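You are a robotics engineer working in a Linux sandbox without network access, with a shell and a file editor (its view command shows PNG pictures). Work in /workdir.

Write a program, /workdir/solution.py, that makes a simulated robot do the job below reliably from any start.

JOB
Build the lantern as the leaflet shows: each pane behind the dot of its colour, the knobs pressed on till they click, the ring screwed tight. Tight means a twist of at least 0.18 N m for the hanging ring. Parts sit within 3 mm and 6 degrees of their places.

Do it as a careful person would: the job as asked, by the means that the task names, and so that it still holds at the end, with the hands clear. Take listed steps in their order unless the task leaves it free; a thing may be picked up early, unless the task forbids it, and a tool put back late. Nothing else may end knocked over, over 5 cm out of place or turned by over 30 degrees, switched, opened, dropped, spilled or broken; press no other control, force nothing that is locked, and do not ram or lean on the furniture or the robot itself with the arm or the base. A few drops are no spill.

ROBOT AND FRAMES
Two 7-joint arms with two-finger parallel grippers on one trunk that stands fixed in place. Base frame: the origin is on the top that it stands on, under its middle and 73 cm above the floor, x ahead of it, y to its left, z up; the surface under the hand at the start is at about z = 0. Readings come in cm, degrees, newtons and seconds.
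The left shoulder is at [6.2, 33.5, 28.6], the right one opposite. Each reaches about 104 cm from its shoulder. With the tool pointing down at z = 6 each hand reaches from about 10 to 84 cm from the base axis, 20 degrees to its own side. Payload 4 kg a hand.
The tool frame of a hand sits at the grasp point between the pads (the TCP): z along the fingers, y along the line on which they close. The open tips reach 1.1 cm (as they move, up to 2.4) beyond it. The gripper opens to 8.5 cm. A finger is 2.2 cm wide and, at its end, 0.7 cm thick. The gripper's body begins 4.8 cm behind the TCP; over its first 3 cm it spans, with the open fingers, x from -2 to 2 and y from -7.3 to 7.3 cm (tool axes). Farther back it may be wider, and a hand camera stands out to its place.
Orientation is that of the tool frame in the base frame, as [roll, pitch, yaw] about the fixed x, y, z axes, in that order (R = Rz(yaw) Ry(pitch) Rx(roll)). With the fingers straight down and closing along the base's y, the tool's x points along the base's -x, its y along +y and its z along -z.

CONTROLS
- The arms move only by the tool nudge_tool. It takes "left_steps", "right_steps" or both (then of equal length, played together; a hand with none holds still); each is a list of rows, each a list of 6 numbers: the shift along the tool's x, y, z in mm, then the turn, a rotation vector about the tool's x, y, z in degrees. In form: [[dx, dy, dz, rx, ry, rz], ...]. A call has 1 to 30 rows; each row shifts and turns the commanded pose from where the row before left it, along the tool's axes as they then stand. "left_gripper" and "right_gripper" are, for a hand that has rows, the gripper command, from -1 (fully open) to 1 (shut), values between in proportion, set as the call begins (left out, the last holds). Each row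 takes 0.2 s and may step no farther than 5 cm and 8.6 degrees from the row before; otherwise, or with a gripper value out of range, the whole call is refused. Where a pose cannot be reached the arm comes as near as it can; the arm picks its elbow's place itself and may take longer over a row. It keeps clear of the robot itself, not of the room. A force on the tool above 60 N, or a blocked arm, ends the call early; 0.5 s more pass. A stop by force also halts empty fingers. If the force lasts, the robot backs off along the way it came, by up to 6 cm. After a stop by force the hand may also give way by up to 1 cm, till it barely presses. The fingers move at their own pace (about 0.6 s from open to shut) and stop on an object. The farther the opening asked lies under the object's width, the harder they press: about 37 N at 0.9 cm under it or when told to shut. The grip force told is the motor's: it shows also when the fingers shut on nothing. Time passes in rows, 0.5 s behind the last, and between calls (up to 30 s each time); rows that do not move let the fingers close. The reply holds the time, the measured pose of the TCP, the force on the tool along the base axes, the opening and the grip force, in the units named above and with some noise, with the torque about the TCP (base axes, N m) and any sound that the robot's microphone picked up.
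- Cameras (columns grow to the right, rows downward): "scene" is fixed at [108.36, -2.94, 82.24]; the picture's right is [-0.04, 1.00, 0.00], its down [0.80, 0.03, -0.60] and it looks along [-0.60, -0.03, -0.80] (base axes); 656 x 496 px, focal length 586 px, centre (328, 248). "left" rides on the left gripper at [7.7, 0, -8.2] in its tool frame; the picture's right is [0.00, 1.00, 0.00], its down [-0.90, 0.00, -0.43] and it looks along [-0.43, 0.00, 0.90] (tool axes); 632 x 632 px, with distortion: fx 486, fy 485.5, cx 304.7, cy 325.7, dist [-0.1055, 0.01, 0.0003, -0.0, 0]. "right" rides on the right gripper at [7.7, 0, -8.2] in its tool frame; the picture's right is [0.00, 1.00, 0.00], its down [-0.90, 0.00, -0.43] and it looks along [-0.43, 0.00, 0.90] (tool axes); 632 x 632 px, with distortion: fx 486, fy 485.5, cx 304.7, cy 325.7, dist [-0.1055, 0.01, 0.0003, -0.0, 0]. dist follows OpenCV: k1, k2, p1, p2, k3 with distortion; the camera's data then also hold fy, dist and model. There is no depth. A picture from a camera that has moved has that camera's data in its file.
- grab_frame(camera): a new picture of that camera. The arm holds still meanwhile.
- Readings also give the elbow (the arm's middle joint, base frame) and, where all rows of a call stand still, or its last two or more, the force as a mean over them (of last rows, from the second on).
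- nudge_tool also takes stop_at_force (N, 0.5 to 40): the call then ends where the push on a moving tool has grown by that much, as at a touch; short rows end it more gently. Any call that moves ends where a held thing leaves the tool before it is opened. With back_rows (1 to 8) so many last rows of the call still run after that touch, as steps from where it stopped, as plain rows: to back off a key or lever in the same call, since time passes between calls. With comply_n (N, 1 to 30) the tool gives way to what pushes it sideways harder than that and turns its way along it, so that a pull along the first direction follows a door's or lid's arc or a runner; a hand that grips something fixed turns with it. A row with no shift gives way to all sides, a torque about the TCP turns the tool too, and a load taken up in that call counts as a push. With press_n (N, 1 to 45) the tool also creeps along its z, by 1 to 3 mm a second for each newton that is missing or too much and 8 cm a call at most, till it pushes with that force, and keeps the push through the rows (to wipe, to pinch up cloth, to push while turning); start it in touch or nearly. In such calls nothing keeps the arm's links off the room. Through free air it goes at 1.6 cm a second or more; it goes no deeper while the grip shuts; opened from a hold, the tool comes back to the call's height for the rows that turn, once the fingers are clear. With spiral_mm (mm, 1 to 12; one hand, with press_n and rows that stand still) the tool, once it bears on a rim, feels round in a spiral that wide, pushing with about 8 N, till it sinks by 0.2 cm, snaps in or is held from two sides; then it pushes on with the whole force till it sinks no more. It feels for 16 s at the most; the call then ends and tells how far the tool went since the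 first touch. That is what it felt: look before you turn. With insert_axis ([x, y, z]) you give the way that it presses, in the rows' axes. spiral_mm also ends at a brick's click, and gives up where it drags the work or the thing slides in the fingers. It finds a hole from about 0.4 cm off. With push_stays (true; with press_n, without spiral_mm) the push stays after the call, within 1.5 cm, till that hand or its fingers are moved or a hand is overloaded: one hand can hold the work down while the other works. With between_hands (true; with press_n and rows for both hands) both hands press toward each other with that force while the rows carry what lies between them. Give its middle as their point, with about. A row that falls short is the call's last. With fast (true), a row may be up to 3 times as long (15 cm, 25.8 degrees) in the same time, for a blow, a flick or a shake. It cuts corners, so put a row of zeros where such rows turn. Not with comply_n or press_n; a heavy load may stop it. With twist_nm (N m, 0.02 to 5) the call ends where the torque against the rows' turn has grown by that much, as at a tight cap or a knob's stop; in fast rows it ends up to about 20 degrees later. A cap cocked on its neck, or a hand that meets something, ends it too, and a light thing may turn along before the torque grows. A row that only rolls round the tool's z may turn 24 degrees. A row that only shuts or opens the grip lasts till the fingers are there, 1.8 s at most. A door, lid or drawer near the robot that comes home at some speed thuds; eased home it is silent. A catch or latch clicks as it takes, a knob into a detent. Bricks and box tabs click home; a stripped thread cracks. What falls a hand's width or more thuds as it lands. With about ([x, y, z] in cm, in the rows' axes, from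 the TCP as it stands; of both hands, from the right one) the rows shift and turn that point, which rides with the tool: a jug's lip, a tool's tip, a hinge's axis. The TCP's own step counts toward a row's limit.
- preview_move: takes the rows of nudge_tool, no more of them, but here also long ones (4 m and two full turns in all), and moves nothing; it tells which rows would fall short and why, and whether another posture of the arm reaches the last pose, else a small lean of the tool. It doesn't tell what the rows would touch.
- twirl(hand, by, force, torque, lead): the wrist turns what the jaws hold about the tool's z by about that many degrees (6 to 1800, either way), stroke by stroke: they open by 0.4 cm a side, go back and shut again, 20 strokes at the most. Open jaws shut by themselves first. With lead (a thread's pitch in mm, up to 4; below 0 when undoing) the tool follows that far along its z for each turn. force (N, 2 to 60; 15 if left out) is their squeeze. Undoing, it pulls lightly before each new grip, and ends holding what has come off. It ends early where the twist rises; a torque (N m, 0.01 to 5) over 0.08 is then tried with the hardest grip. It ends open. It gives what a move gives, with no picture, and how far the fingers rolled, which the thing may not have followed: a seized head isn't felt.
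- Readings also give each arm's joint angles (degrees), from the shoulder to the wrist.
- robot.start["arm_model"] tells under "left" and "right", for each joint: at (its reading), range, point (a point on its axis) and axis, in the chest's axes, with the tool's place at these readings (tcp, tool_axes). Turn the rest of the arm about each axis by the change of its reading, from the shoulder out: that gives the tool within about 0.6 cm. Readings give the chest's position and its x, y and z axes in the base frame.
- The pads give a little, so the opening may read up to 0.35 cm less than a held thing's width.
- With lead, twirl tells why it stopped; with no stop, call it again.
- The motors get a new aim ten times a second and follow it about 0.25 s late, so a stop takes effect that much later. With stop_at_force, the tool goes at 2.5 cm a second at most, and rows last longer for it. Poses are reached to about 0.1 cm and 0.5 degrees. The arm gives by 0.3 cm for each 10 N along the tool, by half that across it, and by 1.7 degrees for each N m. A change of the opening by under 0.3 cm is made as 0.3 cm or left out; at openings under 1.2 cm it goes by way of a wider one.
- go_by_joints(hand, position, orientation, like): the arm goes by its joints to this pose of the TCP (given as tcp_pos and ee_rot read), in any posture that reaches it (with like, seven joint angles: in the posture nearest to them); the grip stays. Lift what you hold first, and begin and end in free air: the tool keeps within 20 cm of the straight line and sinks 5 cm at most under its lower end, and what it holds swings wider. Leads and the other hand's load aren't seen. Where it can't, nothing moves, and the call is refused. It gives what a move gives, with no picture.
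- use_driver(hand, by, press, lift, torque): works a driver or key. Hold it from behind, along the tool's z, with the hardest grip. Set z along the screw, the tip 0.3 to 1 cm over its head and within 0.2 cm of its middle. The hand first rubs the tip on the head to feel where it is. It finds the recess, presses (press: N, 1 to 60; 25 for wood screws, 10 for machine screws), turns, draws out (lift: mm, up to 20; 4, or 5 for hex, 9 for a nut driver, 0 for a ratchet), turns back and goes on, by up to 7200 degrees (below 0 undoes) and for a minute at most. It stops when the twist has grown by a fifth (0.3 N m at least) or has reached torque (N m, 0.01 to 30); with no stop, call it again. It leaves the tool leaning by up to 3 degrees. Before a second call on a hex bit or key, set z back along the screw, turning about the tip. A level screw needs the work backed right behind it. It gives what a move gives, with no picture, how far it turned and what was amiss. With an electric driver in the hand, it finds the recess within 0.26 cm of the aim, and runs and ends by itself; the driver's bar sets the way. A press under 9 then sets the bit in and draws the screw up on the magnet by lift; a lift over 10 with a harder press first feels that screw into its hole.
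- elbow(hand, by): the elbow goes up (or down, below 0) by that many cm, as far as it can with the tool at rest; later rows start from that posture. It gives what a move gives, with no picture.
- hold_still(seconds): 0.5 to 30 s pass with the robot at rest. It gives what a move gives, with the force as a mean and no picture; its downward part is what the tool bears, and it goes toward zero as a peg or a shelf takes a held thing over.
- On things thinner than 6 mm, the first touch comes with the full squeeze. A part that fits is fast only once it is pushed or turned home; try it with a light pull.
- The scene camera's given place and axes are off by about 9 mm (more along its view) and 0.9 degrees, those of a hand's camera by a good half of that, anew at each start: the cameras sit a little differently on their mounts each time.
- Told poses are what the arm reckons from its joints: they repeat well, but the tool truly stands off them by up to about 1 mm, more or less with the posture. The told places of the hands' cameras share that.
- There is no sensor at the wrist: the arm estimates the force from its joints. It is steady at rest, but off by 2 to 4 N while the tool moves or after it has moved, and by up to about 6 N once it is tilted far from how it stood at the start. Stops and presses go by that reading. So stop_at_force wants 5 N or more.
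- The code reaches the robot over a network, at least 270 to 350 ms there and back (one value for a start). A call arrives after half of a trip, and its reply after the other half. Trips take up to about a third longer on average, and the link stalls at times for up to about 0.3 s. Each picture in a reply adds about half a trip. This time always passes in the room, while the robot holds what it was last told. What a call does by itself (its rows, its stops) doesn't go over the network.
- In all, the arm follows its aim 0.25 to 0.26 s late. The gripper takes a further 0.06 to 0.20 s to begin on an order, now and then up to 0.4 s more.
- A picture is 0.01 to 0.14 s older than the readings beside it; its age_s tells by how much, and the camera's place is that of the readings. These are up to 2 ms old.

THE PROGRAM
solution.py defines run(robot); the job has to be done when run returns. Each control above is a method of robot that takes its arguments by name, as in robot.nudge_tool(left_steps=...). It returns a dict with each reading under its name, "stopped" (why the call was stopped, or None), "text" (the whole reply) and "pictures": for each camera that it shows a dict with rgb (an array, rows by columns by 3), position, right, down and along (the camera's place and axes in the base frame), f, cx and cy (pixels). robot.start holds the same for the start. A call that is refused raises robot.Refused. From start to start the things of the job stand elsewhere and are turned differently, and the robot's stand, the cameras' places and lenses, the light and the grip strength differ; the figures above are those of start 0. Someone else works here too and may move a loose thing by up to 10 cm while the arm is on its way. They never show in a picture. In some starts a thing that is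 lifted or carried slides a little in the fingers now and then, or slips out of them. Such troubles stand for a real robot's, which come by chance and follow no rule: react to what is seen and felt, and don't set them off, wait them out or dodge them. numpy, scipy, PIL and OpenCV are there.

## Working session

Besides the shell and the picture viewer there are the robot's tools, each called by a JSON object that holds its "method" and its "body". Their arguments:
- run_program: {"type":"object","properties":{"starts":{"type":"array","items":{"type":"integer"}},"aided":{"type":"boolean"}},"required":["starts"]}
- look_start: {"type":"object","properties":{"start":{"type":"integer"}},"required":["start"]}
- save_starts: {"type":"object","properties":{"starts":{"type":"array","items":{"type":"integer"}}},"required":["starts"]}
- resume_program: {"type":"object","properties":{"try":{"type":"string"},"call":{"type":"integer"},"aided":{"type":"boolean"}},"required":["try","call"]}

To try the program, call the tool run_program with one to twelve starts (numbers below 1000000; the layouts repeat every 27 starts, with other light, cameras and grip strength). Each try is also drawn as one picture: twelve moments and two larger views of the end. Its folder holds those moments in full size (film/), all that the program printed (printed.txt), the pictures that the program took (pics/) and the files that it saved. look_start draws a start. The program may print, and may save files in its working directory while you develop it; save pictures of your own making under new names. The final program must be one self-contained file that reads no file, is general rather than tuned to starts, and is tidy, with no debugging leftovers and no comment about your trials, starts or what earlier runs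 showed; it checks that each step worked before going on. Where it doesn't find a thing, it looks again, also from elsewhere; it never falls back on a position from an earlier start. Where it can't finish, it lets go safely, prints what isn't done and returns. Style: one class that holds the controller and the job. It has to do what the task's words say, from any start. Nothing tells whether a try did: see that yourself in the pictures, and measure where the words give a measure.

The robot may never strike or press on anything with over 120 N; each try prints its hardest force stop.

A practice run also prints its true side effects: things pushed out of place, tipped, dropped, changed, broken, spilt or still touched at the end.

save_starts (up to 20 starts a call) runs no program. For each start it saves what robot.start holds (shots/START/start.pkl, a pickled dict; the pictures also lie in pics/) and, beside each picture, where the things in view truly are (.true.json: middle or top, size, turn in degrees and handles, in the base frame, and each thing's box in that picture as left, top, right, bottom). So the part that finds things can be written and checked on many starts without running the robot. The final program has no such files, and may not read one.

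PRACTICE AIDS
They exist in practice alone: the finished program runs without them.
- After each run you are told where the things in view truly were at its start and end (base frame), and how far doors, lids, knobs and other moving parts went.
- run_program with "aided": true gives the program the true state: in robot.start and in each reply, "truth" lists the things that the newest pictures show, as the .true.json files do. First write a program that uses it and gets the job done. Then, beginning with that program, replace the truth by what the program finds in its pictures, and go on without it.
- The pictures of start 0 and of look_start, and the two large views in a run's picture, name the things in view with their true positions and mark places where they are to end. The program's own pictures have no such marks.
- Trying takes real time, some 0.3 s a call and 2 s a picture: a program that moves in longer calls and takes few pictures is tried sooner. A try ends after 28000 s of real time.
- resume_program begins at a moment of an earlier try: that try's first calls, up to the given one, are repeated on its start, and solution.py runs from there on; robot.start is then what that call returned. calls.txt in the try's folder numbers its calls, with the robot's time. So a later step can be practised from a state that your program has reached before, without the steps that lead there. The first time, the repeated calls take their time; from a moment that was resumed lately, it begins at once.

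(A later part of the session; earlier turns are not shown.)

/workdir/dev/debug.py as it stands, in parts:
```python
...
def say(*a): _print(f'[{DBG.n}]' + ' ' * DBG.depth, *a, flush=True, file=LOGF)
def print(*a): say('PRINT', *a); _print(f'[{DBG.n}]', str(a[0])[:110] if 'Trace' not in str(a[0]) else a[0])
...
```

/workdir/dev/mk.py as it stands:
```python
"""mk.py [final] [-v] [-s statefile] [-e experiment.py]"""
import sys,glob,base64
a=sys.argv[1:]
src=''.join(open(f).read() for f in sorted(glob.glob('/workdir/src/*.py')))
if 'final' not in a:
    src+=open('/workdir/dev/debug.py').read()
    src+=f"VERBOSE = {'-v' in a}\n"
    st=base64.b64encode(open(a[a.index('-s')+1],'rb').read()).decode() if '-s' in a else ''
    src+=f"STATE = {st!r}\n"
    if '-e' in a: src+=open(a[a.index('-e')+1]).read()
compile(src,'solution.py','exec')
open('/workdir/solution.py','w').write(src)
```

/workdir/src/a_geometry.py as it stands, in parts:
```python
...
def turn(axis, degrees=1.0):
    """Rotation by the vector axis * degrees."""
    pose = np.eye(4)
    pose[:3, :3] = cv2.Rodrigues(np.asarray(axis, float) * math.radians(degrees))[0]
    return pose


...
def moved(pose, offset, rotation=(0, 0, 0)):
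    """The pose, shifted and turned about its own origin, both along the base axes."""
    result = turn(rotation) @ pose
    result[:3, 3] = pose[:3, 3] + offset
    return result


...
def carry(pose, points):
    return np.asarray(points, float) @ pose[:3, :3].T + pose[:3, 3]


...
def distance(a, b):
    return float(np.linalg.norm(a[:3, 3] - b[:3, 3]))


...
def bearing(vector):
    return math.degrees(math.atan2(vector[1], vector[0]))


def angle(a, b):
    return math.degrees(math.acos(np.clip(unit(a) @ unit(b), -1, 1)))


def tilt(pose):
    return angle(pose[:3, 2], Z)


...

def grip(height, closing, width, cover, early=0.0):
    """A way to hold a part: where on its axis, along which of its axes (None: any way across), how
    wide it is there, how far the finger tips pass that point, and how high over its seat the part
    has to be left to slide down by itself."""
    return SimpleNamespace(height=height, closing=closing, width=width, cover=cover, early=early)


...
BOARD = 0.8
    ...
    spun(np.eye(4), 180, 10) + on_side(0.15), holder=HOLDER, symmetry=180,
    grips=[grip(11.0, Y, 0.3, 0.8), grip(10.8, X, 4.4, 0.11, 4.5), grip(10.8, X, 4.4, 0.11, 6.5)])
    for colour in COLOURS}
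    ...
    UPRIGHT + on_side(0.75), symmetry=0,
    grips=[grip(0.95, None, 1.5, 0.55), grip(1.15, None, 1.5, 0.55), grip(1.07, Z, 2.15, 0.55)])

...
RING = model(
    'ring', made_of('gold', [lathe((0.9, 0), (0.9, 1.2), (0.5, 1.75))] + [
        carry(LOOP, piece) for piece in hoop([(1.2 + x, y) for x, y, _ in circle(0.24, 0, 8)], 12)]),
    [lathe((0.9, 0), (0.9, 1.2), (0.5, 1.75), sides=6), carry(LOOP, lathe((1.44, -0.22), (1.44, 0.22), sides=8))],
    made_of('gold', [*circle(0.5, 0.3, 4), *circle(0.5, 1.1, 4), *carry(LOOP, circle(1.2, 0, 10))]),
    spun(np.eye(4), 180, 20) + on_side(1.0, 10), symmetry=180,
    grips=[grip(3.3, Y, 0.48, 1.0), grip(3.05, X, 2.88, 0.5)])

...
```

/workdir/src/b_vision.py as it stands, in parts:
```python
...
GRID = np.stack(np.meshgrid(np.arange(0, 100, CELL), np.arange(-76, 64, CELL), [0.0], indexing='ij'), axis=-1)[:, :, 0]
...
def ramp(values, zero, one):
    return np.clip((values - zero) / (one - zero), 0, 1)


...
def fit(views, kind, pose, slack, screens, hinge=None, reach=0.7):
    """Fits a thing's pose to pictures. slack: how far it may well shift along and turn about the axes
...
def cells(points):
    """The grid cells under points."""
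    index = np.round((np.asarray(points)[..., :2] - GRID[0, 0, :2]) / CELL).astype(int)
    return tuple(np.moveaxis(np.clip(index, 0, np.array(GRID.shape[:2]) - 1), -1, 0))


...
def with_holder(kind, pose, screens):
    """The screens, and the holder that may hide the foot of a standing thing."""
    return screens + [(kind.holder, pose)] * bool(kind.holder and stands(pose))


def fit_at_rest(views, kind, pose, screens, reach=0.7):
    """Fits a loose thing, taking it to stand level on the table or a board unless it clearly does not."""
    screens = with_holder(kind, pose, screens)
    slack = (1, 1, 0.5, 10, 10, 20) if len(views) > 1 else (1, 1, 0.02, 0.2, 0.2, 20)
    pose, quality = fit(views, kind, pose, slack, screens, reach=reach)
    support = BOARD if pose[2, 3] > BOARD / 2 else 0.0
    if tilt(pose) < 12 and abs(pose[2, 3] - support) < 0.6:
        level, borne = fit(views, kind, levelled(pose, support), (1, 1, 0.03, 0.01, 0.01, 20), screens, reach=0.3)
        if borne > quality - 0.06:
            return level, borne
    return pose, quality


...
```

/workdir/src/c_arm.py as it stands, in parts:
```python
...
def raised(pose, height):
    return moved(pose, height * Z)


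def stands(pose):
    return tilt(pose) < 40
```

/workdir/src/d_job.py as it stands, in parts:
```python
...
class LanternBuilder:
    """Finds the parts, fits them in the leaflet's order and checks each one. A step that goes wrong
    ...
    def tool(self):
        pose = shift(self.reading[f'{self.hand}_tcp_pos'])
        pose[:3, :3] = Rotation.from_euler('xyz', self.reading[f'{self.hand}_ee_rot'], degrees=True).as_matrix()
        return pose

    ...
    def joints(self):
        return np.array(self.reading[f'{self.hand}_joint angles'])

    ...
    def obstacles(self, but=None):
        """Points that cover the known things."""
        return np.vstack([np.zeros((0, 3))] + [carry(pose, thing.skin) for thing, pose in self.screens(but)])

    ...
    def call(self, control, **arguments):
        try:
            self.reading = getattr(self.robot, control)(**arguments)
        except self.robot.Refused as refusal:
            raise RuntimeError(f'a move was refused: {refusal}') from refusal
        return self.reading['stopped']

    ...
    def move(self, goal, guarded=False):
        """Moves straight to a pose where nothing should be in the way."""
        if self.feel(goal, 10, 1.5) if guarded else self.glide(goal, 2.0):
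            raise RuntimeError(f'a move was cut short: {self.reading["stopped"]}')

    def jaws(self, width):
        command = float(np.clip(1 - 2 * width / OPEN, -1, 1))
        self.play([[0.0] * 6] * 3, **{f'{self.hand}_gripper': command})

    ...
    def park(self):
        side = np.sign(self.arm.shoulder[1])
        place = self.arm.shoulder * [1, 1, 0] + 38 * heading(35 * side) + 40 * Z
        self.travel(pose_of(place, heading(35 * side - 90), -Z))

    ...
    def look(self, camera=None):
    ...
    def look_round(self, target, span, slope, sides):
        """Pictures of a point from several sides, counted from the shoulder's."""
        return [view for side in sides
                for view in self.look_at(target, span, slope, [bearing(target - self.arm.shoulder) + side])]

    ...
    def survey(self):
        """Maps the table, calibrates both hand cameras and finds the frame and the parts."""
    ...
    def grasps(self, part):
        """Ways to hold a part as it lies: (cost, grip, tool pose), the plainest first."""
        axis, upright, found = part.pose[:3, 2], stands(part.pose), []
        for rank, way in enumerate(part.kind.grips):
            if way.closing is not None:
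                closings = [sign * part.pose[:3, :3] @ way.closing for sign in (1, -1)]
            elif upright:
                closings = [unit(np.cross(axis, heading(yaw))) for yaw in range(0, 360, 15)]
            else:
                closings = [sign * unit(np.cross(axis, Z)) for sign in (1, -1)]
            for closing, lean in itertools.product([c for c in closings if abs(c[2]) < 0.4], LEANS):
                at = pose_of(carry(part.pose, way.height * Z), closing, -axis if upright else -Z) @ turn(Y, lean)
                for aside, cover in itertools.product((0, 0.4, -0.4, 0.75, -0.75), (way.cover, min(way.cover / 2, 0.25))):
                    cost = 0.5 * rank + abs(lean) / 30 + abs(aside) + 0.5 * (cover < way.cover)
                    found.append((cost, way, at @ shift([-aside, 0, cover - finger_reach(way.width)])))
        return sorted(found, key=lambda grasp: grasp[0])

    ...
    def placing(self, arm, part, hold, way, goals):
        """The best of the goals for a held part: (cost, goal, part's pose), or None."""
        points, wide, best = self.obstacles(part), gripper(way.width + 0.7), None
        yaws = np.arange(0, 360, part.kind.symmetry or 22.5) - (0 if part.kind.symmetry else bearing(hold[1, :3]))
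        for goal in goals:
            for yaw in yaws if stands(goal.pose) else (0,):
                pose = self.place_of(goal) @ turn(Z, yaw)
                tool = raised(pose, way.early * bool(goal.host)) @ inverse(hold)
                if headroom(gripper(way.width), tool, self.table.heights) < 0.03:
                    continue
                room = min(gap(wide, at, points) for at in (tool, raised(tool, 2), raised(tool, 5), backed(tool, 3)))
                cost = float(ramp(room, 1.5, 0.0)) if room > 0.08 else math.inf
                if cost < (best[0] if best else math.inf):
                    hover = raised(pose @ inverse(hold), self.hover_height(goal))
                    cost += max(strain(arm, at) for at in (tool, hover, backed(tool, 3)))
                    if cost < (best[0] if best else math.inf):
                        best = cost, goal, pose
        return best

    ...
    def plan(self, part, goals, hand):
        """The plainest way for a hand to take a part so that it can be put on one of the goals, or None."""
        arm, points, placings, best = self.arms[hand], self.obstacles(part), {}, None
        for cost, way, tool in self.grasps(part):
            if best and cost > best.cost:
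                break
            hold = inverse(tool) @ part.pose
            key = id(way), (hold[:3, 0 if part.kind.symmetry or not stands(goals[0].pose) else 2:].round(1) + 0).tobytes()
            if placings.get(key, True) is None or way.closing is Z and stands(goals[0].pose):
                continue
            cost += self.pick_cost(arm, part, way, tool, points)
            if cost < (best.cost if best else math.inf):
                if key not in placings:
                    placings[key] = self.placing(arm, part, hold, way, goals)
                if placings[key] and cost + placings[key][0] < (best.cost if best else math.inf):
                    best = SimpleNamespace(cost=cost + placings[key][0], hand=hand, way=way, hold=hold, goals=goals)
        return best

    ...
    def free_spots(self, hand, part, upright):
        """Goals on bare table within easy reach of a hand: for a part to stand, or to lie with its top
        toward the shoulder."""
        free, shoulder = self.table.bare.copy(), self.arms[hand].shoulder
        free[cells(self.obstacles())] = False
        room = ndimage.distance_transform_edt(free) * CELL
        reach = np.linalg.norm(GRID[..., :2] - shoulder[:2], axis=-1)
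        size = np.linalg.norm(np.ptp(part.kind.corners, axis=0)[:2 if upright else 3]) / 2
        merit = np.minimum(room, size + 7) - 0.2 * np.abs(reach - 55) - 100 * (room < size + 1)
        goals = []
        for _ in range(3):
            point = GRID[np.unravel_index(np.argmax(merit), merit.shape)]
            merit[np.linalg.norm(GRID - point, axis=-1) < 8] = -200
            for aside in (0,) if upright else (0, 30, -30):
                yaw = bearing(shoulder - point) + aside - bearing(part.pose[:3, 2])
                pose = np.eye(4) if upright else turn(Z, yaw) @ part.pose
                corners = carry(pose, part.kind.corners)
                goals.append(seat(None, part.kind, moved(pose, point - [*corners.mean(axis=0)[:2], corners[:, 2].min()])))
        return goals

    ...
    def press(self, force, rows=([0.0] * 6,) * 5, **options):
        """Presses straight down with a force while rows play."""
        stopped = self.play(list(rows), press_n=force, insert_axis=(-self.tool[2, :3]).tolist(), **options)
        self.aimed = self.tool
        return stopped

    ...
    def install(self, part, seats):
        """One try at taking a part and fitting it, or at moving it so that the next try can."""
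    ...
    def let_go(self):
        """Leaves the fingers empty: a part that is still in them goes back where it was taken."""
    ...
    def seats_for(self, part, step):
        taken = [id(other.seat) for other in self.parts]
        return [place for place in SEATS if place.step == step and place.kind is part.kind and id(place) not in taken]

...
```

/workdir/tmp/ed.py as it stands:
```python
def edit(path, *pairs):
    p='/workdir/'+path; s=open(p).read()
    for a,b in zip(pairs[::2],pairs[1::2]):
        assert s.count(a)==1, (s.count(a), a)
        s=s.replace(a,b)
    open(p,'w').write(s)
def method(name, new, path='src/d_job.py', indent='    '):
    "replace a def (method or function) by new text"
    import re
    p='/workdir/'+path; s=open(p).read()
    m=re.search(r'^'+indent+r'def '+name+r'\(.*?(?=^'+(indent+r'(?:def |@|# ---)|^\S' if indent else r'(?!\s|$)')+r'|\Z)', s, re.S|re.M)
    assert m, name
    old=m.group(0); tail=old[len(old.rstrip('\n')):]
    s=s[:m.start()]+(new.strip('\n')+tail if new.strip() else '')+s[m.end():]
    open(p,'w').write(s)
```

View /workdir/start0/pics/000_scene.png

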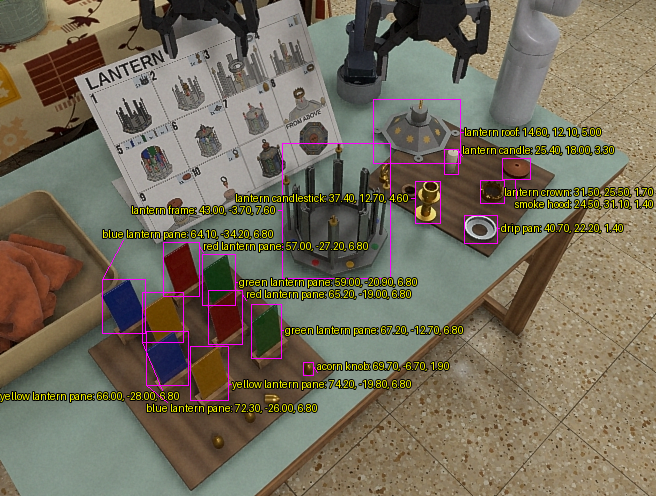

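```bash
cd /workdir && cat > tmp/e20.py <<'EOF'
exec(open('/workdir/tmp/ed.py').read())
edit('src/a_geometry.py',
'''def grip(height, closing, width, cover, early=0.0):
    """A way to hold a part: where on its axis, along which of its axes (None: any way across), how
    wide it is there, how far the finger tips pass that point, and how high over its seat the part
    has to be left to slide down by itself."""
    return SimpleNamespace(height=height, closing=closing, width=width, cover=cover, early=early)
''','''def grip(height, closing, width, cover, lying=False, early=0.0):
    """A way to hold a part: where on its axis, along which of its axes (None: any way across), how
    wide it is there, how far the finger tips pass that point, whether it only serves for a part that
    lies, and how high over its seat the part has to be left to slide down by itself."""
    return SimpleNamespace(height=height, closing=closing, width=width, cover=cover, lying=lying, early=early)
''',
"grip(10.8, X, 4.4, 0.11, 4.5), grip(10.8, X, 4.4, 0.11, 6.5)","grip(10.8, X, 4.4, 0.11, True, 4.5), grip(10.8, X, 4.4, 0.11, True, 6.5)",
"grip(1.07, Z, 2.15, 0.55)","grip(1.07, Z, 2.15, 0.55, True)",
"grip(3.05, X, 2.88, 0.5)","grip(3.05, X, 2.88, 0.25, True)")
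method('fit_at_rest','''
def settled(kind, pose):
    """The nearest pose in which a thing rests on the table or on a board."""
    rest = min(kind.rests, key=lambda rest: abs(tilt(rest) - tilt(pose)))
    axis, middle = 0 if stands(rest) else 2, kind.corners.mean(axis=0)
    rest = turn(Z, bearing(pose[:3, axis]) - bearing(rest[:3, axis])) @ rest
    offset = carry(pose, middle) - carry(rest, middle)
    return moved(rest, [*offset[:2], BOARD if offset[2] > BOARD / 2 else 0.0])


def fit_at_rest(views, kind, pose, screens, reach=0.7):
    """Fits a loose thing, taking it to rest on the table or a board unless it clearly does not."""
    screens = with_holder(kind, pose, screens)
    slack = (1, 1, 0.5, 10, 10, 20) if len(views) > 1 else (1, 1, 0.02, 0.2, 0.2, 20)
    pose, quality = fit(views, kind, pose, slack, screens, reach=reach)
    rest = settled(kind, pose)
    if abs(tilt(rest) - tilt(pose)) < 15 and distance(rest, pose) < 0.9:
        rest, borne = fit(views, kind, rest, (1, 1, 0.03, 0.01, 0.01, 20), screens, reach=0.3)
        if borne > quality - 0.06:
            return rest, borne
    return pose, quality
''','src/b_vision.py','')
edit('src/d_job.py',
'''            if way.closing is not None:
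                closings''','''            if way.lying and upright:
                continue
            if way.closing is not None:
                closings''',
'''        free[cells(self.obstacles())] = False
''','''        free[cells(self.obstacles())] = False
        free[GRID[..., 0] < 18] = False
''',
"way.closing is Z and stands(goals[0].pose):", "way.closing is Z and stands(goals[0].pose):\n                continue\n            if part.kind is RING and goals[0].host and (way.lying or angle(hold[:3, 2], -Z) > 1 or abs(hold[0, 3]) > 0.1):")
EOF
python tmp/e20.py && python tmp/t6.py; python - <<'EOF'
import json,pickle
for s in range(27):
    t=json.load(open(f'/workdir/shots/{s}/pics/000_scene.true.json'))
    if s==0: print(type(t), t[0] if isinstance(t,list) else list(t)[:5])
    break
EOF
```

```text
knob [ 83.67 -18.97   1.37] tilt 86.2 yaw -171.9 ax 98 cost 2.11 (place 0.00) right h 1.07 w 2.15 lean 15->15 to lie 0.9s
  knob [ 46.77 -76.83   0.66] tilt 86.2 yaw -137.0 ax 133 cost 0.99 (place 0.99) right h 0.95 w 1.5 lean 0->86 to seat 2.9s
knob [69.67 -6.7   0.8 ] tilt 0.0 yaw 9.9 ax 143 cost 0.72 (place 0.72) right h 0.95 w 1.5 lean 0->0 to seat 2.8s
knob [ 73.58 -10.57   0.8 ] tilt 0.0 yaw -33.4 ax 99 cost 1.11 (place 0.72) right h 0.95 w 1.5 lean 0->0 to seat 6.9s
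knob [ 77.47 -14.45   0.8 ] tilt 0.0 yaw 4.3 ax 41 cost 1.25 (place 0.75) right h 0.95 w 1.5 lean 15->15 to seat 3.0s
crown [21.91 26.55  0.8 ] tilt 0.0 yaw -10.9 ax -49 cost 2.79 (place 0.75) left h 0.65 w 4.24 lean 30->30 to seat 2.3s
smoke hood [29.09 34.56  0.8 ] tilt 0.0 yaw 1.5 ax -42 cost 2.14 (place 0.24) left h 0.4 w 5.2 lean 15->15 to seat 1.6s
ring [25.3   5.77  0.78] tilt 0.0 yaw 135.5 ax 43 cost 0.60 (place 0.14) left h 3.3 w 0.48 lean 0->0 to seat 0.1s
red pane [ 51.46 -19.56   0.83] tilt 93.1 yaw -78.6 ax -169 cost 1.73 (place 0.30) right h 10.8 w 4.4 lean 0->93 to seat 0.3s
green pane [ 58.98 -20.93   0.79] tilt 0.0 yaw 135.2 ax -118 cost 0.71 (place 0.71) right h 11.0 w 0.3 lean 0->0 to seat 0.2s
blue pane [ 64.06 -34.24   0.78] tilt 0.0 yaw 134.1 ax -74 cost 0.71 (place 0.71) right h 11.0 w 0.3 lean 0->0 to seat 0.3s
yellow pane [ 66.03 -28.     0.79] tilt 0.0 yaw 135.0 ax -161 cost 0.71 (place 0.71) right h 11.0 w 0.3 lean 0->0 to seat 0.2s
red pane [ 65.18 -18.92   0.83] tilt 0.0 yaw 134.8 ax -109 cost 0.71 (place 0.71) right h 11.0 w 0.3 lean 0->0 to seat 0.2s
green pane [ 67.17 -12.76   0.79] tilt 0.0 yaw 133.8 ax 70 cost 0.71 (place 0.71) right h 11.0 w 0.3 lean 0->0 to seat 0.2s
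blue pane [ 72.23 -25.72   0.7 ] tilt 1.4 yaw 134.9 ax -86 cost 0.71 (place 0.71) right h 11.0 w 0.3 lean 1->0 to seat 0.2s
yellow pane [ 74.14 -19.73   0.78] tilt 0.0 yaw 134.2 ax -140 cost 1.21 (place 0.71) right h 11.0 w 0.3 lean 15->15 to seat 0.4s
<class 'dict'> ['time_s', 'things']
```

```bash
cd /workdir && cat > tmp/e21.py <<'EOF'
exec(open('/workdir/tmp/ed.py').read())
edit('src/d_job.py',
'''        free[GRID[..., 0] < 18] = False
''','''        free[(GRID[..., 0] < 18) | (np.abs(GRID[..., 1]) > 50)] = False
''',
'''        merit = np.minimum(room, size + 7) - 0.2 * np.abs(reach - 55) - 100 * (room < size + 1)
''','''        merit = np.minimum(room, size + 7) - 0.2 * np.abs(reach - 52) - 100 * (room < size + 1)
        merit -= 0.05 * np.linalg.norm(GRID - part.pose[:3, 3], axis=-1)
''',
'''                cost = float(ramp(room, 1.5, 0.0)) if room > 0.08 else math.inf
''','''                cost = float(ramp(room, 1.5, 0.0)) + ((180 - tilt(tool)) / 70) ** 2 if room > 0.08 else math.inf
''')
EOF
python tmp/e21.py && python tmp/t6.py | head -8; python - <<'EOF'
import json,pickle
for s in range(27):
    t=json.load(open(f'/workdir/shots/{s}/pics/000_scene.true.json'))['things']
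    if s==0: print([x for x in t if 'knob' in x['name']][0]); print([x for x in t if 'ring' in x['name']])
    st=pickle.load(open(f'/workdir/shots/{s}/start.pkl','rb'))
    print(s, st['left_tcp_pos'], [(x['name'][:5],x.get('middle',x.get('top'))) for x in t if 'knob' in x['name'] or 'ring' in x['name']])
EOF
```

```text
knob [ 83.67 -18.97   1.37] tilt 86.2 yaw -171.9 ax 98 cost 2.16 (place 0.05) right h 1.07 w 2.15 lean 15->15 to lie 0.9s
  knob [62.97  1.79  0.66] tilt 86.2 yaw -58.5 ax -149 cost 2.45 (place 2.45) left h 0.95 w 1.5 lean 0->86 to seat 11.1s
knob [69.67 -6.7   0.8 ] tilt 0.0 yaw 9.9 ax 143 cost 0.72 (place 0.72) right h 0.95 w 1.5 lean 0->0 to seat 2.8s
knob [ 73.58 -10.57   0.8 ] tilt 0.0 yaw -33.4 ax 99 cost 1.11 (place 0.72) right h 0.95 w 1.5 lean 0->0 to seat 6.7s
knob [ 77.47 -14.45   0.8 ] tilt 0.0 yaw 4.3 ax 41 cost 1.35 (place 0.85) right h 0.95 w 1.5 lean 15->15 to seat 3.1s
crown [21.91 26.55  0.8 ] tilt 0.0 yaw -10.9 ax -49 cost 2.97 (place 0.93) left h 0.65 w 4.24 lean 30->30 to seat 2.2s
smoke hood [29.09 34.56  0.8 ] tilt 0.0 yaw 1.5 ax -42 cost 2.18 (place 0.29) left h 0.4 w 5.2 lean 15->15 to seat 1.6s
ring [25.3   5.77  0.78] tilt 0.0 yaw 135.5 ax 43 cost 0.60 (place 0.14) left h 3.3 w 0.48 lean 0->0 to seat 0.1s
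{'name': 'acorn knob', 'centre': [69.7, -6.7, 1.9], 'size': [1.5, 1.5, 2.1], 'yaw': 135.0, 'tilt': 0, 'foot_top_z': [0.8, 2.9], 'box': [303, 362, 313, 375]}
[]
0 [45.51, 6.6, 37.25] [('acorn', None)]
1 [36.49, 8.99, 36.29] [('acorn', None)]
2 [54.09, 5.4, 29.25] [('acorn', None)]
3 [45.91, 2.29, 36.79] [('acorn', None)]
4 [45.96, -0.2, 37.23] [('acorn', None)]
5 [45.71, 5.07, 37.24] [('acorn', None)]
6 [36.63, 8.47, 34.26] [('acorn', None)]
7 [43.64, 14.61, 32.07] [('acorn', None)]
8 [45.62, 5.53, 37.2] [('acorn', None)]
9 [36.55, 8.86, 36.14] [('acorn', None)]
10 [43.1, 16.03, 35.7] [('acorn', None)]
11 [36.51, 9.09, 36.19] [('acorn', None)]
12 [45.13, 8.71, 32.69] [('acorn', None)]
13 [43.48, 14.98, 29.15] [('acorn', None)]
14 [36.27, 10.0, 34.4] [('acorn', None)]
15 [45.92, 0.93, 36.33] [('acorn', None)]
16 [43.57, 14.88, 31.66] [('acorn', None)]
17 [45.47, 6.84, 37.21] [('acorn', None)]
18 [43.56, 14.69, 26.75] [('acorn', None)]
19 [53.85, 7.0, 29.9] [('acorn', None)]
20 [44.36, 12.4, 30.17] [('acorn', None)]
21 [42.9, 16.51, 36.0] [('acorn', None)]
22 [44.93, 9.91, 26.37] [('acorn', None)]
23 [45.88, 3.3, 36.45] [('acorn', None)]
24 [36.37, 9.57, 36.94] [('acorn', None)]
25 [45.96, 1.38, 37.26] [('acorn', None)]
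26 [45.34, 8.08, 36.64] [('acorn', None)]Traceback (most recent call last):
  File "/workdir/tmp/t6.py", line 23, in <module>
    dry(builder('013_start9',353)); dry(builder('013_start0',169),[5])
                                    ~~~^^^^^^^^^^^^^^^^^^^^^^^^^^^^^^^
  File "/workdir/tmp/t6.py", line 20, in dry
    part=min(waiting,key=b.turn_of); g=trial(b,part,b.seats_for(part,step))
                                       ~~~~~^^^^^^^^^^^^^^^^^^^^^^^^^^^^^^^
  File "/workdir/tmp/t6.py", line 13, in trial
    print('  '*i+part.kind.name,desc(part.pose),f'cost {r.cost:.2f} (place {c:.2f}) {r.hand} h {r.way.height} w {r.way.width} lean {180-tilt(tool):.0f}->{180-tilt(t2):.0f} to {"seat" if g.host else "stand" if stands(pose) else "lie"}','%.1fs'%(time.time()-t),flush=True)
    ~~~~~^^^^^^^^^^^^^^^^^^^^^^^^^^^^^^^^^^^^^^^^^^^^^^^^^^^^^^^^^^^^^^^^^^^^^^^^^^^^^^^^^^^^^^^^^^^^^^^^^^^^^^^^^^^^^^^^^^^^^^^^^^^^^^^^^^^^^^^^^^^^^^^^^^^^^^^^^^^^^^^^^^^^^^^^^^^^^^^^^^^^^^^^^^^^^^^^^^^^^^^^^^^^^^^^^^^^^^^^^^^^^^^^^^^^^^^^^^^^^^^^^^^^^^^^^^^^^^^^^^^^^
BrokenPipeError: [Errno 32] Broken pipe
Exception ignored on flushing sys.stdout:
BrokenPipeError: [Errno 32] Broken pipe
```

```bash
cd /workdir && cat > dev/x2.py <<'EOF'
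def _screw(self):
    sign = 1
    def report(tag):
        say('SCREW', tag, 'j7', self.joints[6], 'z', self.tool[2, 3].round(2), 'F', self.reading[self.hand + '_ft_force'], 'T', self.reading[self.hand + '_wrist_torque'], 'w', self.width)
    j = self.joints[6]
    self.move(raised(self.aimed, 0.1))
    self.move(self.aimed @ turn(Z, -20 if j > 0 else 20))
    sign = np.sign((self.joints[6] - j) * (-1 if j > 0 else 1))
    say('SCREW sign', sign)
    back = sign * self.joints[6] + 135
    while back > 1:
        self.move(self.aimed @ turn(Z, -min(back, 90))); back -= min(back, 90)
    self.press(6); report('start')
    limits = [0.3, 0.45, 0.6, 0.9, 1.3, 2.0] if MODE % 2 else [0.3, 0.45]
    total = 0
    for k in range(40):
        room = 135 - sign * self.joints[6]
        if room < 10:
            self.jaws(4.0); report('open')
            self.move(self.aimed @ turn(Z, -90)); self.move(self.aimed @ turn(Z, -90)); self.look()
            self.jaws(0); report('shut')
            continue
        n = int(min(room, 90) / 6)
        j = self.joints[6]
        stopped = self.press(6 if MODE < 2 else 15, [[0, 0, 0, 0, 0, 6.0]] * n + [[0.0] * 6] * 2, twist_nm=limits[0])
        total += sign * (self.joints[6] - j)
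        report(f'total {total:.0f} limit {limits[0]} stopped {stopped}')
        if stopped:
            self.call('hold_still', seconds=1); report('rest'); self.look()
            limits.pop(0)
            if not limits: return
LanternBuilder.screw_tight = _screw
def EXPERIMENT(b):
    global MODE
    MODE = {45.51: 0, 36.49: 1, 45.91: 2, 45.96: 3, 43.64: 1, 36.63: 0, 36.55: 2, 45.13: 3}.get(b.reading['left_tcp_pos'][0], 0)
    say('MODE', MODE)
    b.survey()
    for step in range(6, 11):
        skip = []
        while waiting := [p for p in b.parts if not p.seat and b.seats_for(p, step) and id(p) not in skip]:
            part = min(waiting, key=b.turn_of)
            for attempt in range(4):
                try:
                    b.install(part, b.seats_for(part, step))
                except RuntimeError as trouble:
                    print(f'{part.kind.name}: {trouble}')
                    try: b.let_go()
                    except RuntimeError as trouble: print('let_go', trouble); b.load = None
                if part.seat: break
            else:
                skip.append(id(part))
    for view in b.look_round(b.frame.pose[:3, 3] + 17 * Z, 28, 40, (0, 70)): pass
    b.park()
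EOF
python dev/mk.py -v -e dev/x2.py
```

```text
(no output)
```

{"method": "run_program", "body": {"starts": [0,1,3,4,6,7,9,12]}}

```text
start 0: the program ran to its end; ended at 1960 s after 722 calls; force stops 0; side effects: farol knob1 on the floor; picture: runs/014_start0/film.png
truly, at the start (base frame, cm): lantern frame middle [43.0, -3.7, 7.6], turned -46.0 degrees; lantern candlestick middle [37.4, 12.7, 4.6], turned -47.0 degrees; drip pan middle [40.7, 22.2, 1.4], turned 143.0 degrees; lantern candle middle [25.4, 18.0, 3.3], turned 104.0 degrees; red lantern pane middle [65.2, -19.0, 6.8], turned 135.0 degrees; yellow lantern pane middle [66.0, -28.0, 6.8], turned 135.0 degrees; green lantern pane middle [67.2, -12.7, 6.8], turned 135.0 degrees; blue lantern pane middle [72.3, -26.0, 6.8], turned 135.0 degrees; red lantern pane middle [57.0, -27.2, 6.8], turned 135.0 degrees; yellow lantern pane middle [74.2, -19.8, 6.8], turned 135.0 degrees; green lantern pane middle [59.0, -20.9, 6.8], turned 135.0 degrees; blue lantern pane middle [64.1, -34.2, 6.8], turned 135.0 degrees; lantern roof middle [14.6, 12.1, 5.0], turned 45.0 degrees; lantern crown middle [31.5, 25.5, 1.7], turned -137.0 degrees; smoke hood middle [24.5, 31.1, 1.4], turned -92.0 degrees; acorn knob middle [69.7, -6.7, 1.9], turned 135.0 degrees
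truly, at the end (base frame, cm): lantern frame middle [43.0, -3.8, 7.6], turned -31.0 degrees; lantern candlestick middle [37.4, 12.7, 4.6], turned -47.0 degrees; drip pan middle [40.7, 22.2, 1.4], turned 143.0 degrees; lantern candle middle [25.4, 18.0, 3.3], turned 104.0 degrees; red lantern pane middle [65.2, -19.0, 6.8], turned 135.0 degrees; yellow lantern pane middle [66.0, -28.0, 6.8], turned 135.0 degrees; green lantern pane middle [67.3, -12.6, 6.8], turned 135.0 degrees; blue lantern pane middle [72.3, -26.0, 6.8], turned 135.0 degrees; red lantern pane middle [57.0, -27.2, 6.8], turned 135.0 degrees; yellow lantern pane middle [74.2, -19.8, 6.8], turned 135.0 degrees; green lantern pane middle [59.0, -20.9, 6.8], turned 135.0 degrees; blue lantern pane middle [64.1, -34.2, 6.8], turned 135.0 degrees; lantern roof middle [43.1, -3.7, 18.1], turned 149.0 degrees; lantern crown middle [43.0, -3.8, 18.8], turned -64.0 degrees; smoke hood middle [43.1, -3.8, 20.8], turned -55.0 degrees; acorn knob middle [35.2, -5.8, 15.4], turned -120.0 degrees
[103] knob: a move was refused: it found no way there; nothing moved
[103] let_go
[106] knob: it is not where it was seen before
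[158] knob: it is nowhere to be seen
[210] knob: it is nowhere to be seen
[227] knob: the fingers missed it
[235] knob: it is not where it was seen before
[268] knob: a move was refused: it found no way there; nothing moved
[312] knob: it is not where it was seen before
[367] knob: it is not where it was seen before
[422] knob: it is not where it was seen before
[477] knob: it is not where it was seen before
[492] knob: the fingers met something
[508] knob: the fingers met something
[524] knob: the fingers met something
[540] knob: the fingers met something

start 1: the program ran to its end; ended at 1444 s after 506 calls; force stops 0; side effects: none; picture: runs/014_start1/film.png
truly, at the start (base frame, cm): lantern frame middle [48.4, 0.8, 7.6], turned -178.0 degrees; lantern candlestick middle [32.5, 12.0, 4.6], turned -89.0 degrees; drip pan middle [39.6, 20.9, 1.4], turned 135.0 degrees; lantern candle middle [28.8, 15.5, 3.3], turned -133.0 degrees; red lantern pane middle [64.3, -18.2, 6.8], turned 139.0 degrees; yellow lantern pane middle [65.8, -27.1, 6.8], turned 139.0 degrees; green lantern pane middle [65.8, -11.8, 6.8], turned 139.0 degrees; blue lantern pane middle [71.9, -24.7, 6.8], turned 139.0 degrees; red lantern pane middle [56.7, -27.0, 6.8], turned 139.0 degrees; yellow lantern pane middle [73.4, -18.4, 6.8], turned 139.0 degrees; green lantern pane middle [58.2, -20.6, 6.8], turned 139.0 degrees; blue lantern pane middle [64.3, -33.5, 6.8], turned 139.0 degrees; lantern roof middle [15.3, 19.8, 5.0], turned 69.0 degrees; lantern crown middle [18.3, 38.5, 0.9], turned 92.0 degrees; smoke hood middle [32.6, 32.3, 1.4], turned 30.0 degrees; acorn knob middle [67.8, -5.6, 1.9], turned 139.0 degrees
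truly, at the end (base frame, cm): lantern frame middle [48.5, 0.7, 7.6], turned 152.0 degrees; lantern candlestick middle [32.5, 12.0, 4.6], turned -89.0 degrees; drip pan middle [39.6, 20.9, 1.4], turned 135.0 degrees; lantern candle middle [28.8, 15.5, 3.3], turned -133.0 degrees; red lantern pane middle [64.3, -18.2, 6.8], turned 139.0 degrees; yellow lantern pane middle [65.8, -27.1, 6.8], turned 139.0 degrees; green lantern pane middle [65.8, -11.8, 6.8], turned 139.0 degrees; blue lantern pane middle [71.9, -24.7, 6.8], turned 139.0 degrees; red lantern pane middle [56.7, -27.0, 6.8], turned 139.0 degrees; yellow lantern pane middle [73.4, -18.4, 6.8], turned 139.0 degrees; green lantern pane middle [58.2, -20.6, 6.8], turned 139.0 degrees; blue lantern pane middle [64.3, -33.5, 6.8], turned 139.0 degrees; lantern roof middle [48.5, 0.7, 18.1], turned -29.0 degrees; lantern crown middle [18.3, 38.6, 0.9], turned 73.0 degrees; smoke hood middle [48.5, 0.8, 20.8], turned 68.0 degrees; acorn knob middle [40.8, -1.6, 15.4], turned 67.0 degrees
[90] knob: it is not where it was seen before
[113] knob: it is not where it was seen before
[136] knob: it is not where it was seen before
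[159] knob: it is not where it was seen before
[274] crown: a move was refused: it found no way there; nothing moved
[296] crown: a move was refused: it found no way there; nothing moved
[318] crown: a move was refused: it found no way there; nothing moved
[340] crown: a move was refused: it found no way there; nothing moved

start 3: the program ran to its end; ended at 2078 s after 676 calls; force stops 0; side effects: farol hood is still touched; farol ring is still touched; picture: runs/014_start3/film.png
truly, at the start (base frame, cm): lantern frame middle [45.1, -10.4, 7.6], turned -14.0 degrees; lantern candlestick middle [48.7, 7.4, 4.6], turned 76.0 degrees; drip pan middle [57.9, 13.2, 1.4], turned -104.0 degrees; lantern candle middle [43.1, 9.8, 3.3], turned 95.0 degrees; red lantern pane middle [47.6, -34.4, 6.8], turned 88.0 degrees; yellow lantern pane middle [41.6, -41.1, 6.8], turned 88.0 degrees; green lantern pane middle [53.5, -31.6, 6.8], turned 88.0 degrees; blue lantern pane middle [47.3, -44.3, 6.8], turned 88.0 degrees; red lantern pane middle [36.0, -33.9, 6.8], turned 88.0 degrees; yellow lantern pane middle [53.2, -41.6, 6.8], turned 88.0 degrees; green lantern pane middle [41.9, -31.1, 6.8], turned 88.0 degrees; blue lantern pane middle [35.7, -43.9, 6.8], turned 88.0 degrees; lantern roof middle [40.8, 31.3, 5.0], turned 35.0 degrees; lantern crown middle [61.4, 21.4, 1.6], turned -10.0 degrees; smoke hood middle [60.5, 32.6, 1.3], turned -148.0 degrees; acorn knob middle [58.7, -28.4, 1.5], turned -115.0 degrees
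truly, at the end (base frame, cm): lantern frame middle [45.0, -10.2, 7.6], turned -13.0 degrees; lantern candlestick middle [48.7, 7.4, 4.6], turned 76.0 degrees; drip pan middle [57.9, 13.2, 1.4], turned -104.0 degrees; lantern candle middle [43.1, 9.8, 3.3], turned 95.0 degrees; red lantern pane middle [47.6, -34.4, 6.8], turned 88.0 degrees; yellow lantern pane middle [41.6, -41.1, 6.8], turned 88.0 degrees; green lantern pane middle [53.5, -31.6, 6.8], turned 88.0 degrees; blue lantern pane middle [47.3, -44.3, 6.8], turned 88.0 degrees; red lantern pane middle [36.0, -33.9, 6.8], turned 88.0 degrees; yellow lantern pane middle [53.2, -41.6, 6.8], turned 88.0 degrees; green lantern pane middle [41.9, -31.1, 6.8], turned 88.0 degrees; blue lantern pane middle [35.7, -43.9, 6.8], turned 88.0 degrees; lantern roof middle [37.1, 54.7, 34.3], turned -12.0 degrees; lantern crown middle [37.2, 54.8, 35.0], turned 158.0 degrees; smoke hood middle [36.9, 54.8, 37.0], turned -118.0 degrees; acorn knob middle [60.6, -0.7, 0.7], turned -55.0 degrees
[147] knob: the lantern does not stay put
[200] knob: the lantern does not stay put
[253] knob: the lantern does not stay put
[328] knob: the lantern does not stay put
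[381] knob: the lantern does not stay put
[434] knob: the lantern does not stay put

start 4: the program ran to its end; ended at 1136 s after 417 calls; force stops 0; side effects: farol ring is still touched; picture: runs/014_start4/film.png
truly, at the start (base frame, cm): lantern frame middle [52.4, -10.0, 7.6], turned 28.0 degrees; lantern candlestick middle [50.5, 9.4, 4.6], turned 153.0 degrees; drip pan middle [60.1, 9.7, 1.4], turned 93.0 degrees; lantern candle middle [45.4, 8.2, 3.3], turned 93.0 degrees; red lantern pane middle [47.7, -34.5, 6.8], turned 90.0 degrees; yellow lantern pane middle [41.9, -41.5, 6.8], turned 90.0 degrees; green lantern pane middle [53.5, -31.5, 6.8], turned 90.0 degrees; blue lantern pane middle [47.7, -44.5, 6.8], turned 90.0 degrees; red lantern pane middle [36.1, -34.5, 6.8], turned 90.0 degrees; yellow lantern pane middle [53.5, -41.5, 6.8], turned 90.0 degrees; green lantern pane middle [41.9, -31.5, 6.8], turned 90.0 degrees; blue lantern pane middle [36.1, -44.5, 6.8], turned 90.0 degrees; lantern roof middle [42.7, 31.7, 4.9], turned -81.0 degrees; lantern crown middle [57.7, 39.3, 0.9], turned -15.0 degrees; smoke hood middle [60.8, 19.7, 1.4], turned 68.0 degrees; acorn knob middle [59.5, -29.0, 1.9], turned 90.0 degrees
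truly, at the end (base frame, cm): lantern frame middle [37.1, 54.8, 23.4], turned 76.0 degrees; lantern candlestick middle [50.5, 9.4, 4.6], turned 153.0 degrees; drip pan middle [60.1, 9.7, 1.4], turned 93.0 degrees; lantern candle middle [45.4, 8.2, 3.3], turned 93.0 degrees; red lantern pane middle [47.7, -34.5, 6.8], turned 90.0 degrees; yellow lantern pane middle [41.9, -41.5, 6.8], turned 90.0 degrees; green lantern pane middle [53.5, -31.5, 6.8], turned 90.0 degrees; blue lantern pane middle [47.7, -44.5, 6.8], turned 90.0 degrees; red lantern pane middle [36.1, -34.5, 6.8], turned 90.0 degrees; yellow lantern pane middle [53.5, -41.5, 6.8], turned 90.0 degrees; green lantern pane middle [41.9, -31.5, 6.8], turned 90.0 degrees; blue lantern pane middle [36.1, -44.5, 6.8], turned 90.0 degrees; lantern roof middle [37.0, 54.7, 34.0], turned -14.0 degrees; lantern crown middle [36.9, 54.8, 34.6], turned 5.0 degrees; smoke hood middle [36.9, 54.6, 36.7], turned 105.0 degrees; acorn knob middle [30.1, 50.6, 31.2], turned 49.0 degrees
[72] roof: a move was cut short: stopped in row 9 (left hand): the held thing left the tool; the commanded pose is 
[228] crown: it is not where it was seen before

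start 6: the program ran to its end; ended at 1556 s after 517 calls; force stops 0; side effects: none; picture: runs/014_start6/film.png
truly, at the start (base frame, cm): lantern frame middle [46.5, -6.9, 7.6], turned 122.0 degrees; lantern candlestick middle [33.6, 15.8, 4.6], turned 10.0 degrees; drip pan middle [37.9, 21.1, 1.4], turned 135.0 degrees; lantern candle middle [33.4, 6.8, 1.0], turned -135.0 degrees; red lantern pane middle [64.9, -19.3, 6.8], turned 135.0 degrees; yellow lantern pane middle [65.8, -28.4, 6.8], turned 135.0 degrees; green lantern pane middle [66.9, -13.1, 6.8], turned 135.0 degrees; blue lantern pane middle [72.0, -26.4, 6.8], turned 135.0 degrees; red lantern pane middle [56.7, -27.5, 6.8], turned 135.0 degrees; yellow lantern pane middle [74.0, -20.1, 6.8], turned 135.0 degrees; green lantern pane middle [58.7, -21.3, 6.8], turned 135.0 degrees; blue lantern pane middle [63.8, -34.6, 6.8], turned 135.0 degrees; lantern roof middle [16.7, 20.1, 5.0], turned 25.0 degrees; lantern crown middle [31.8, 27.3, 1.7], turned 135.0 degrees; smoke hood middle [29.1, 34.6, 1.4], turned 133.0 degrees; acorn knob middle [69.4, -7.1, 1.9], turned 135.0 degrees
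truly, at the end (base frame, cm): lantern frame middle [46.4, -6.7, 7.6], turned 121.0 degrees; lantern candlestick middle [33.4, 15.9, 4.6], turned 10.0 degrees; drip pan middle [37.8, 21.1, 1.4], turned 134.0 degrees; lantern candle middle [33.4, 6.8, 1.0], turned -135.0 degrees; red lantern pane middle [64.9, -19.3, 6.8], turned 135.0 degrees; yellow lantern pane middle [65.8, -28.3, 6.8], turned 135.0 degrees; green lantern pane middle [66.9, -13.1, 6.8], turned 135.0 degrees; blue lantern pane middle [72.0, -26.4, 6.8], turned 135.0 degrees; red lantern pane middle [56.7, -27.5, 6.8], turned 135.0 degrees; yellow lantern pane middle [74.0, -20.1, 6.8], turned 135.0 degrees; green lantern pane middle [58.7, -21.3, 6.8], turned 135.0 degrees; blue lantern pane middle [63.8, -34.6, 6.8], turned 135.0 degrees; lantern roof middle [46.4, -6.7, 18.1], turned 121.0 degrees; lantern crown middle [46.5, -6.7, 18.8], turned -166.0 degrees; smoke hood middle [46.3, -6.7, 20.8], turned 10.0 degrees; acorn knob middle [48.4, 1.2, 15.4], turned -148.0 degrees
[133] knob: the lantern does not stay put
[171] knob: the lantern does not stay put
[209] knob: the lantern does not stay put
[298] knob: a move was refused: it found no way there; nothing moved
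[324] knob: a move was refused: it found no way there; nothing moved
[350] knob: a move was refused: it found no way there; nothing moved
[376] knob: a move was refused: it found no way there; nothing moved
[449] ring: the fingers missed it
[460] ring: a move was cut short: stopped in row 10 (left hand): the force on the tool changed by as much as was ask

start 7: the program ran to its end; ended at 1071 s after 400 calls; force stops 0; side effects: farol knob3 on the floor; picture: runs/014_start7/film.png
truly, at the start (base frame, cm): lantern frame middle [51.1, -0.9, 7.6], turned -35.0 degrees; lantern candlestick middle [33.0, 11.9, 4.6], turned -22.0 degrees; drip pan middle [41.5, 16.5, 1.4], turned 124.0 degrees; lantern candle middle [29.6, 7.7, 3.3], turned 124.0 degrees; red lantern pane middle [65.5, -18.4, 6.8], turned 136.0 degrees; yellow lantern pane middle [66.4, -27.4, 6.8], turned 136.0 degrees; green lantern pane middle [67.4, -12.2, 6.8], turned 136.0 degrees; blue lantern pane middle [72.6, -25.4, 6.8], turned 136.0 degrees; red lantern pane middle [57.3, -26.7, 6.8], turned 136.0 degrees; yellow lantern pane middle [74.5, -19.2, 6.8], turned 136.0 degrees; green lantern pane middle [59.3, -20.4, 6.8], turned 136.0 degrees; blue lantern pane middle [64.5, -33.7, 6.8], turned 136.0 degrees; lantern roof middle [15.1, 15.2, 5.0], turned 129.0 degrees; lantern crown middle [36.1, 21.5, 1.7], turned 41.0 degrees; smoke hood middle [23.8, 29.3, 1.4], turned 18.0 degrees; acorn knob middle [69.8, -6.1, 1.9], turned 136.0 degrees
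truly, at the end (base frame, cm): lantern frame middle [51.2, -0.6, 7.6], turned 68.0 degrees; lantern candlestick middle [33.0, 11.9, 4.6], turned -22.0 degrees; drip pan middle [41.5, 16.5, 1.4], turned 124.0 degrees; lantern candle middle [29.6, 7.7, 3.3], turned 124.0 degrees; red lantern pane middle [65.5, -18.4, 6.8], turned 136.0 degrees; yellow lantern pane middle [66.4, -27.4, 6.8], turned 136.0 degrees; green lantern pane middle [67.4, -12.2, 6.8], turned 136.0 degrees; blue lantern pane middle [72.6, -25.4, 6.8], turned 136.0 degrees; red lantern pane middle [57.3, -26.7, 6.8], turned 136.0 degrees; yellow lantern pane middle [74.5, -19.2, 6.8], turned 136.0 degrees; green lantern pane middle [59.3, -20.4, 6.8], turned 136.0 degrees; blue lantern pane middle [64.5, -33.7, 6.8], turned 136.0 degrees; lantern roof middle [51.2, -0.7, 18.1], turned -22.0 degrees; lantern crown middle [51.2, -0.6, 18.8], turned 100.0 degrees; smoke hood middle [51.1, -0.6, 20.8], turned -11.0 degrees; acorn knob middle [58.6, 2.6, 15.4], turned 138.0 degrees
[86] knob: it cannot be grasped
[88] knob: it cannot be grasped
[90] knob: it cannot be grasped
[92] knob: it cannot be grasped
[173] knob: a move was refused: it found no way there; nothing moved
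[173] let_go
[175] knob: a move was refused: it found no way there; nothing moved
[182] knob: it is not where it was seen before
[231] knob: it is nowhere to be seen

start 9: the program ran to its end; ended at 1345 s after 478 calls; force stops 1, the hardest at 62 N; side effects: farol ring is still touched; picture: runs/014_start9/film.png
truly, at the start (base frame, cm): lantern frame middle [44.5, -2.4, 7.6], turned -32.0 degrees; lantern candlestick middle [36.9, 13.4, 4.6], turned 13.0 degrees; drip pan middle [39.6, 20.9, 1.4], turned 135.0 degrees; lantern candle middle [31.5, 21.1, 3.3], turned -13.0 degrees; red lantern pane middle [65.2, -19.0, 6.8], turned 135.0 degrees; yellow lantern pane middle [66.0, -28.0, 6.8], turned 135.0 degrees; green lantern pane middle [67.2, -12.7, 6.8], turned 135.0 degrees; blue lantern pane middle [72.3, -26.0, 6.8], turned 135.0 degrees; red lantern pane middle [57.0, -27.2, 6.8], turned 135.0 degrees; yellow lantern pane middle [74.2, -19.8, 6.8], turned 135.0 degrees; green lantern pane middle [59.0, -20.9, 6.8], turned 135.0 degrees; blue lantern pane middle [64.1, -34.2, 6.8], turned 135.0 degrees; lantern roof middle [13.8, 14.1, 5.0], turned -133.0 degrees; lantern crown middle [21.9, 26.6, 1.7], turned 109.0 degrees; smoke hood middle [29.1, 34.6, 1.4], turned -26.0 degrees; acorn knob middle [69.7, -6.7, 1.9], turned 135.0 degrees
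truly, at the end (base frame, cm): lantern frame middle [37.4, 54.9, 23.1], turned -165.0 degrees; lantern candlestick middle [36.9, 13.4, 4.6], turned 13.0 degrees; drip pan middle [39.6, 20.9, 1.4], turned 135.0 degrees; lantern candle middle [31.5, 21.1, 3.3], turned -13.0 degrees; red lantern pane middle [65.2, -19.0, 6.8], turned 135.0 degrees; yellow lantern pane middle [66.0, -28.0, 6.8], turned 135.0 degrees; green lantern pane middle [67.2, -12.7, 6.8], turned 135.0 degrees; blue lantern pane middle [72.3, -26.0, 6.8], turned 135.0 degrees; red lantern pane middle [57.0, -27.2, 6.8], turned 135.0 degrees; yellow lantern pane middle [74.2, -19.8, 6.8], turned 135.0 degrees; green lantern pane middle [59.0, -20.9, 6.8], turned 135.0 degrees; blue lantern pane middle [64.1, -34.2, 6.8], turned 135.0 degrees; lantern roof middle [37.3, 54.9, 33.8], turned -165.0 degrees; lantern crown middle [37.3, 55.0, 34.4], turned 173.0 degrees; smoke hood middle [37.2, 54.8, 36.5], turned 171.0 degrees; acorn knob middle [33.3, 47.9, 30.8], turned 58.0 degrees
[104] knob: a move was cut short: stopped in row 3 (right hand): the held thing left the tool; the commanded pose is
[174] knob: the lantern does not stay put
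[212] knob: the lantern does not stay put

start 12: the program ran to its end; ended at 838 s after 308 calls; force stops 0; side effects: none; picture: runs/014_start12/film.png
truly, at the start (base frame, cm): lantern frame middle [48.0, -5.5, 7.6], turned 4.0 degrees; lantern candlestick middle [48.8, 17.2, 4.6], turned -7.0 degrees; drip pan middle [58.7, 12.1, 1.4], turned -3.0 degrees; lantern candle middle [44.3, 9.5, 3.3], turned -73.0 degrees; red lantern pane middle [47.7, -34.5, 6.8], turned 90.0 degrees; yellow lantern pane middle [41.9, -41.5, 6.8], turned 90.0 degrees; green lantern pane middle [53.5, -31.5, 6.8], turned 90.0 degrees; blue lantern pane middle [47.7, -44.5, 6.8], turned 90.0 degrees; red lantern pane middle [36.1, -34.5, 6.8], turned 90.0 degrees; yellow lantern pane middle [53.5, -41.5, 6.8], turned 90.0 degrees; green lantern pane middle [41.9, -31.5, 6.8], turned 90.0 degrees; blue lantern pane middle [36.1, -44.5, 6.8], turned 90.0 degrees; lantern roof middle [35.0, 31.8, 4.9], turned -159.0 degrees; lantern crown middle [37.6, 18.1, 1.7], turned -64.0 degrees; smoke hood middle [53.7, 34.9, 1.4], turned -157.0 degrees; acorn knob middle [59.5, -29.0, 1.9], turned 90.0 degrees
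truly, at the end (base frame, cm): lantern frame middle [47.9, -5.4, 7.6], turned 3.0 degrees; lantern candlestick middle [49.6, 17.4, 4.6], turned -6.0 degrees; drip pan middle [59.6, 12.5, 1.4], turned -2.0 degrees; lantern candle middle [45.4, 9.6, 3.3], turned -72.0 degrees; red lantern pane middle [47.7, -34.5, 6.8], turned 90.0 degrees; yellow lantern pane middle [41.9, -41.5, 6.8], turned 90.0 degrees; green lantern pane middle [53.5, -31.5, 6.8], turned 90.0 degrees; blue lantern pane middle [47.7, -44.5, 6.8], turned 90.0 degrees; red lantern pane middle [36.1, -34.5, 6.8], turned 90.0 degrees; yellow lantern pane middle [53.5, -41.5, 6.8], turned 90.0 degrees; green lantern pane middle [41.9, -31.5, 6.8], turned 90.0 degrees; blue lantern pane middle [36.1, -44.5, 6.8], turned 90.0 degrees; lantern roof middle [47.9, -5.4, 18.1], turned -86.0 degrees; lantern crown middle [47.9, -5.4, 18.8], turned 29.0 degrees; smoke hood middle [47.8, -5.4, 20.8], turned -27.0 degrees; acorn knob middle [42.6, -11.5, 15.4], turned 3.0 degrees
[264] ring: the fingers missed it
[278] ring: the fingers met something
[293] ring: the fingers missed it
[300] ring: it is not where it was seen before
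```

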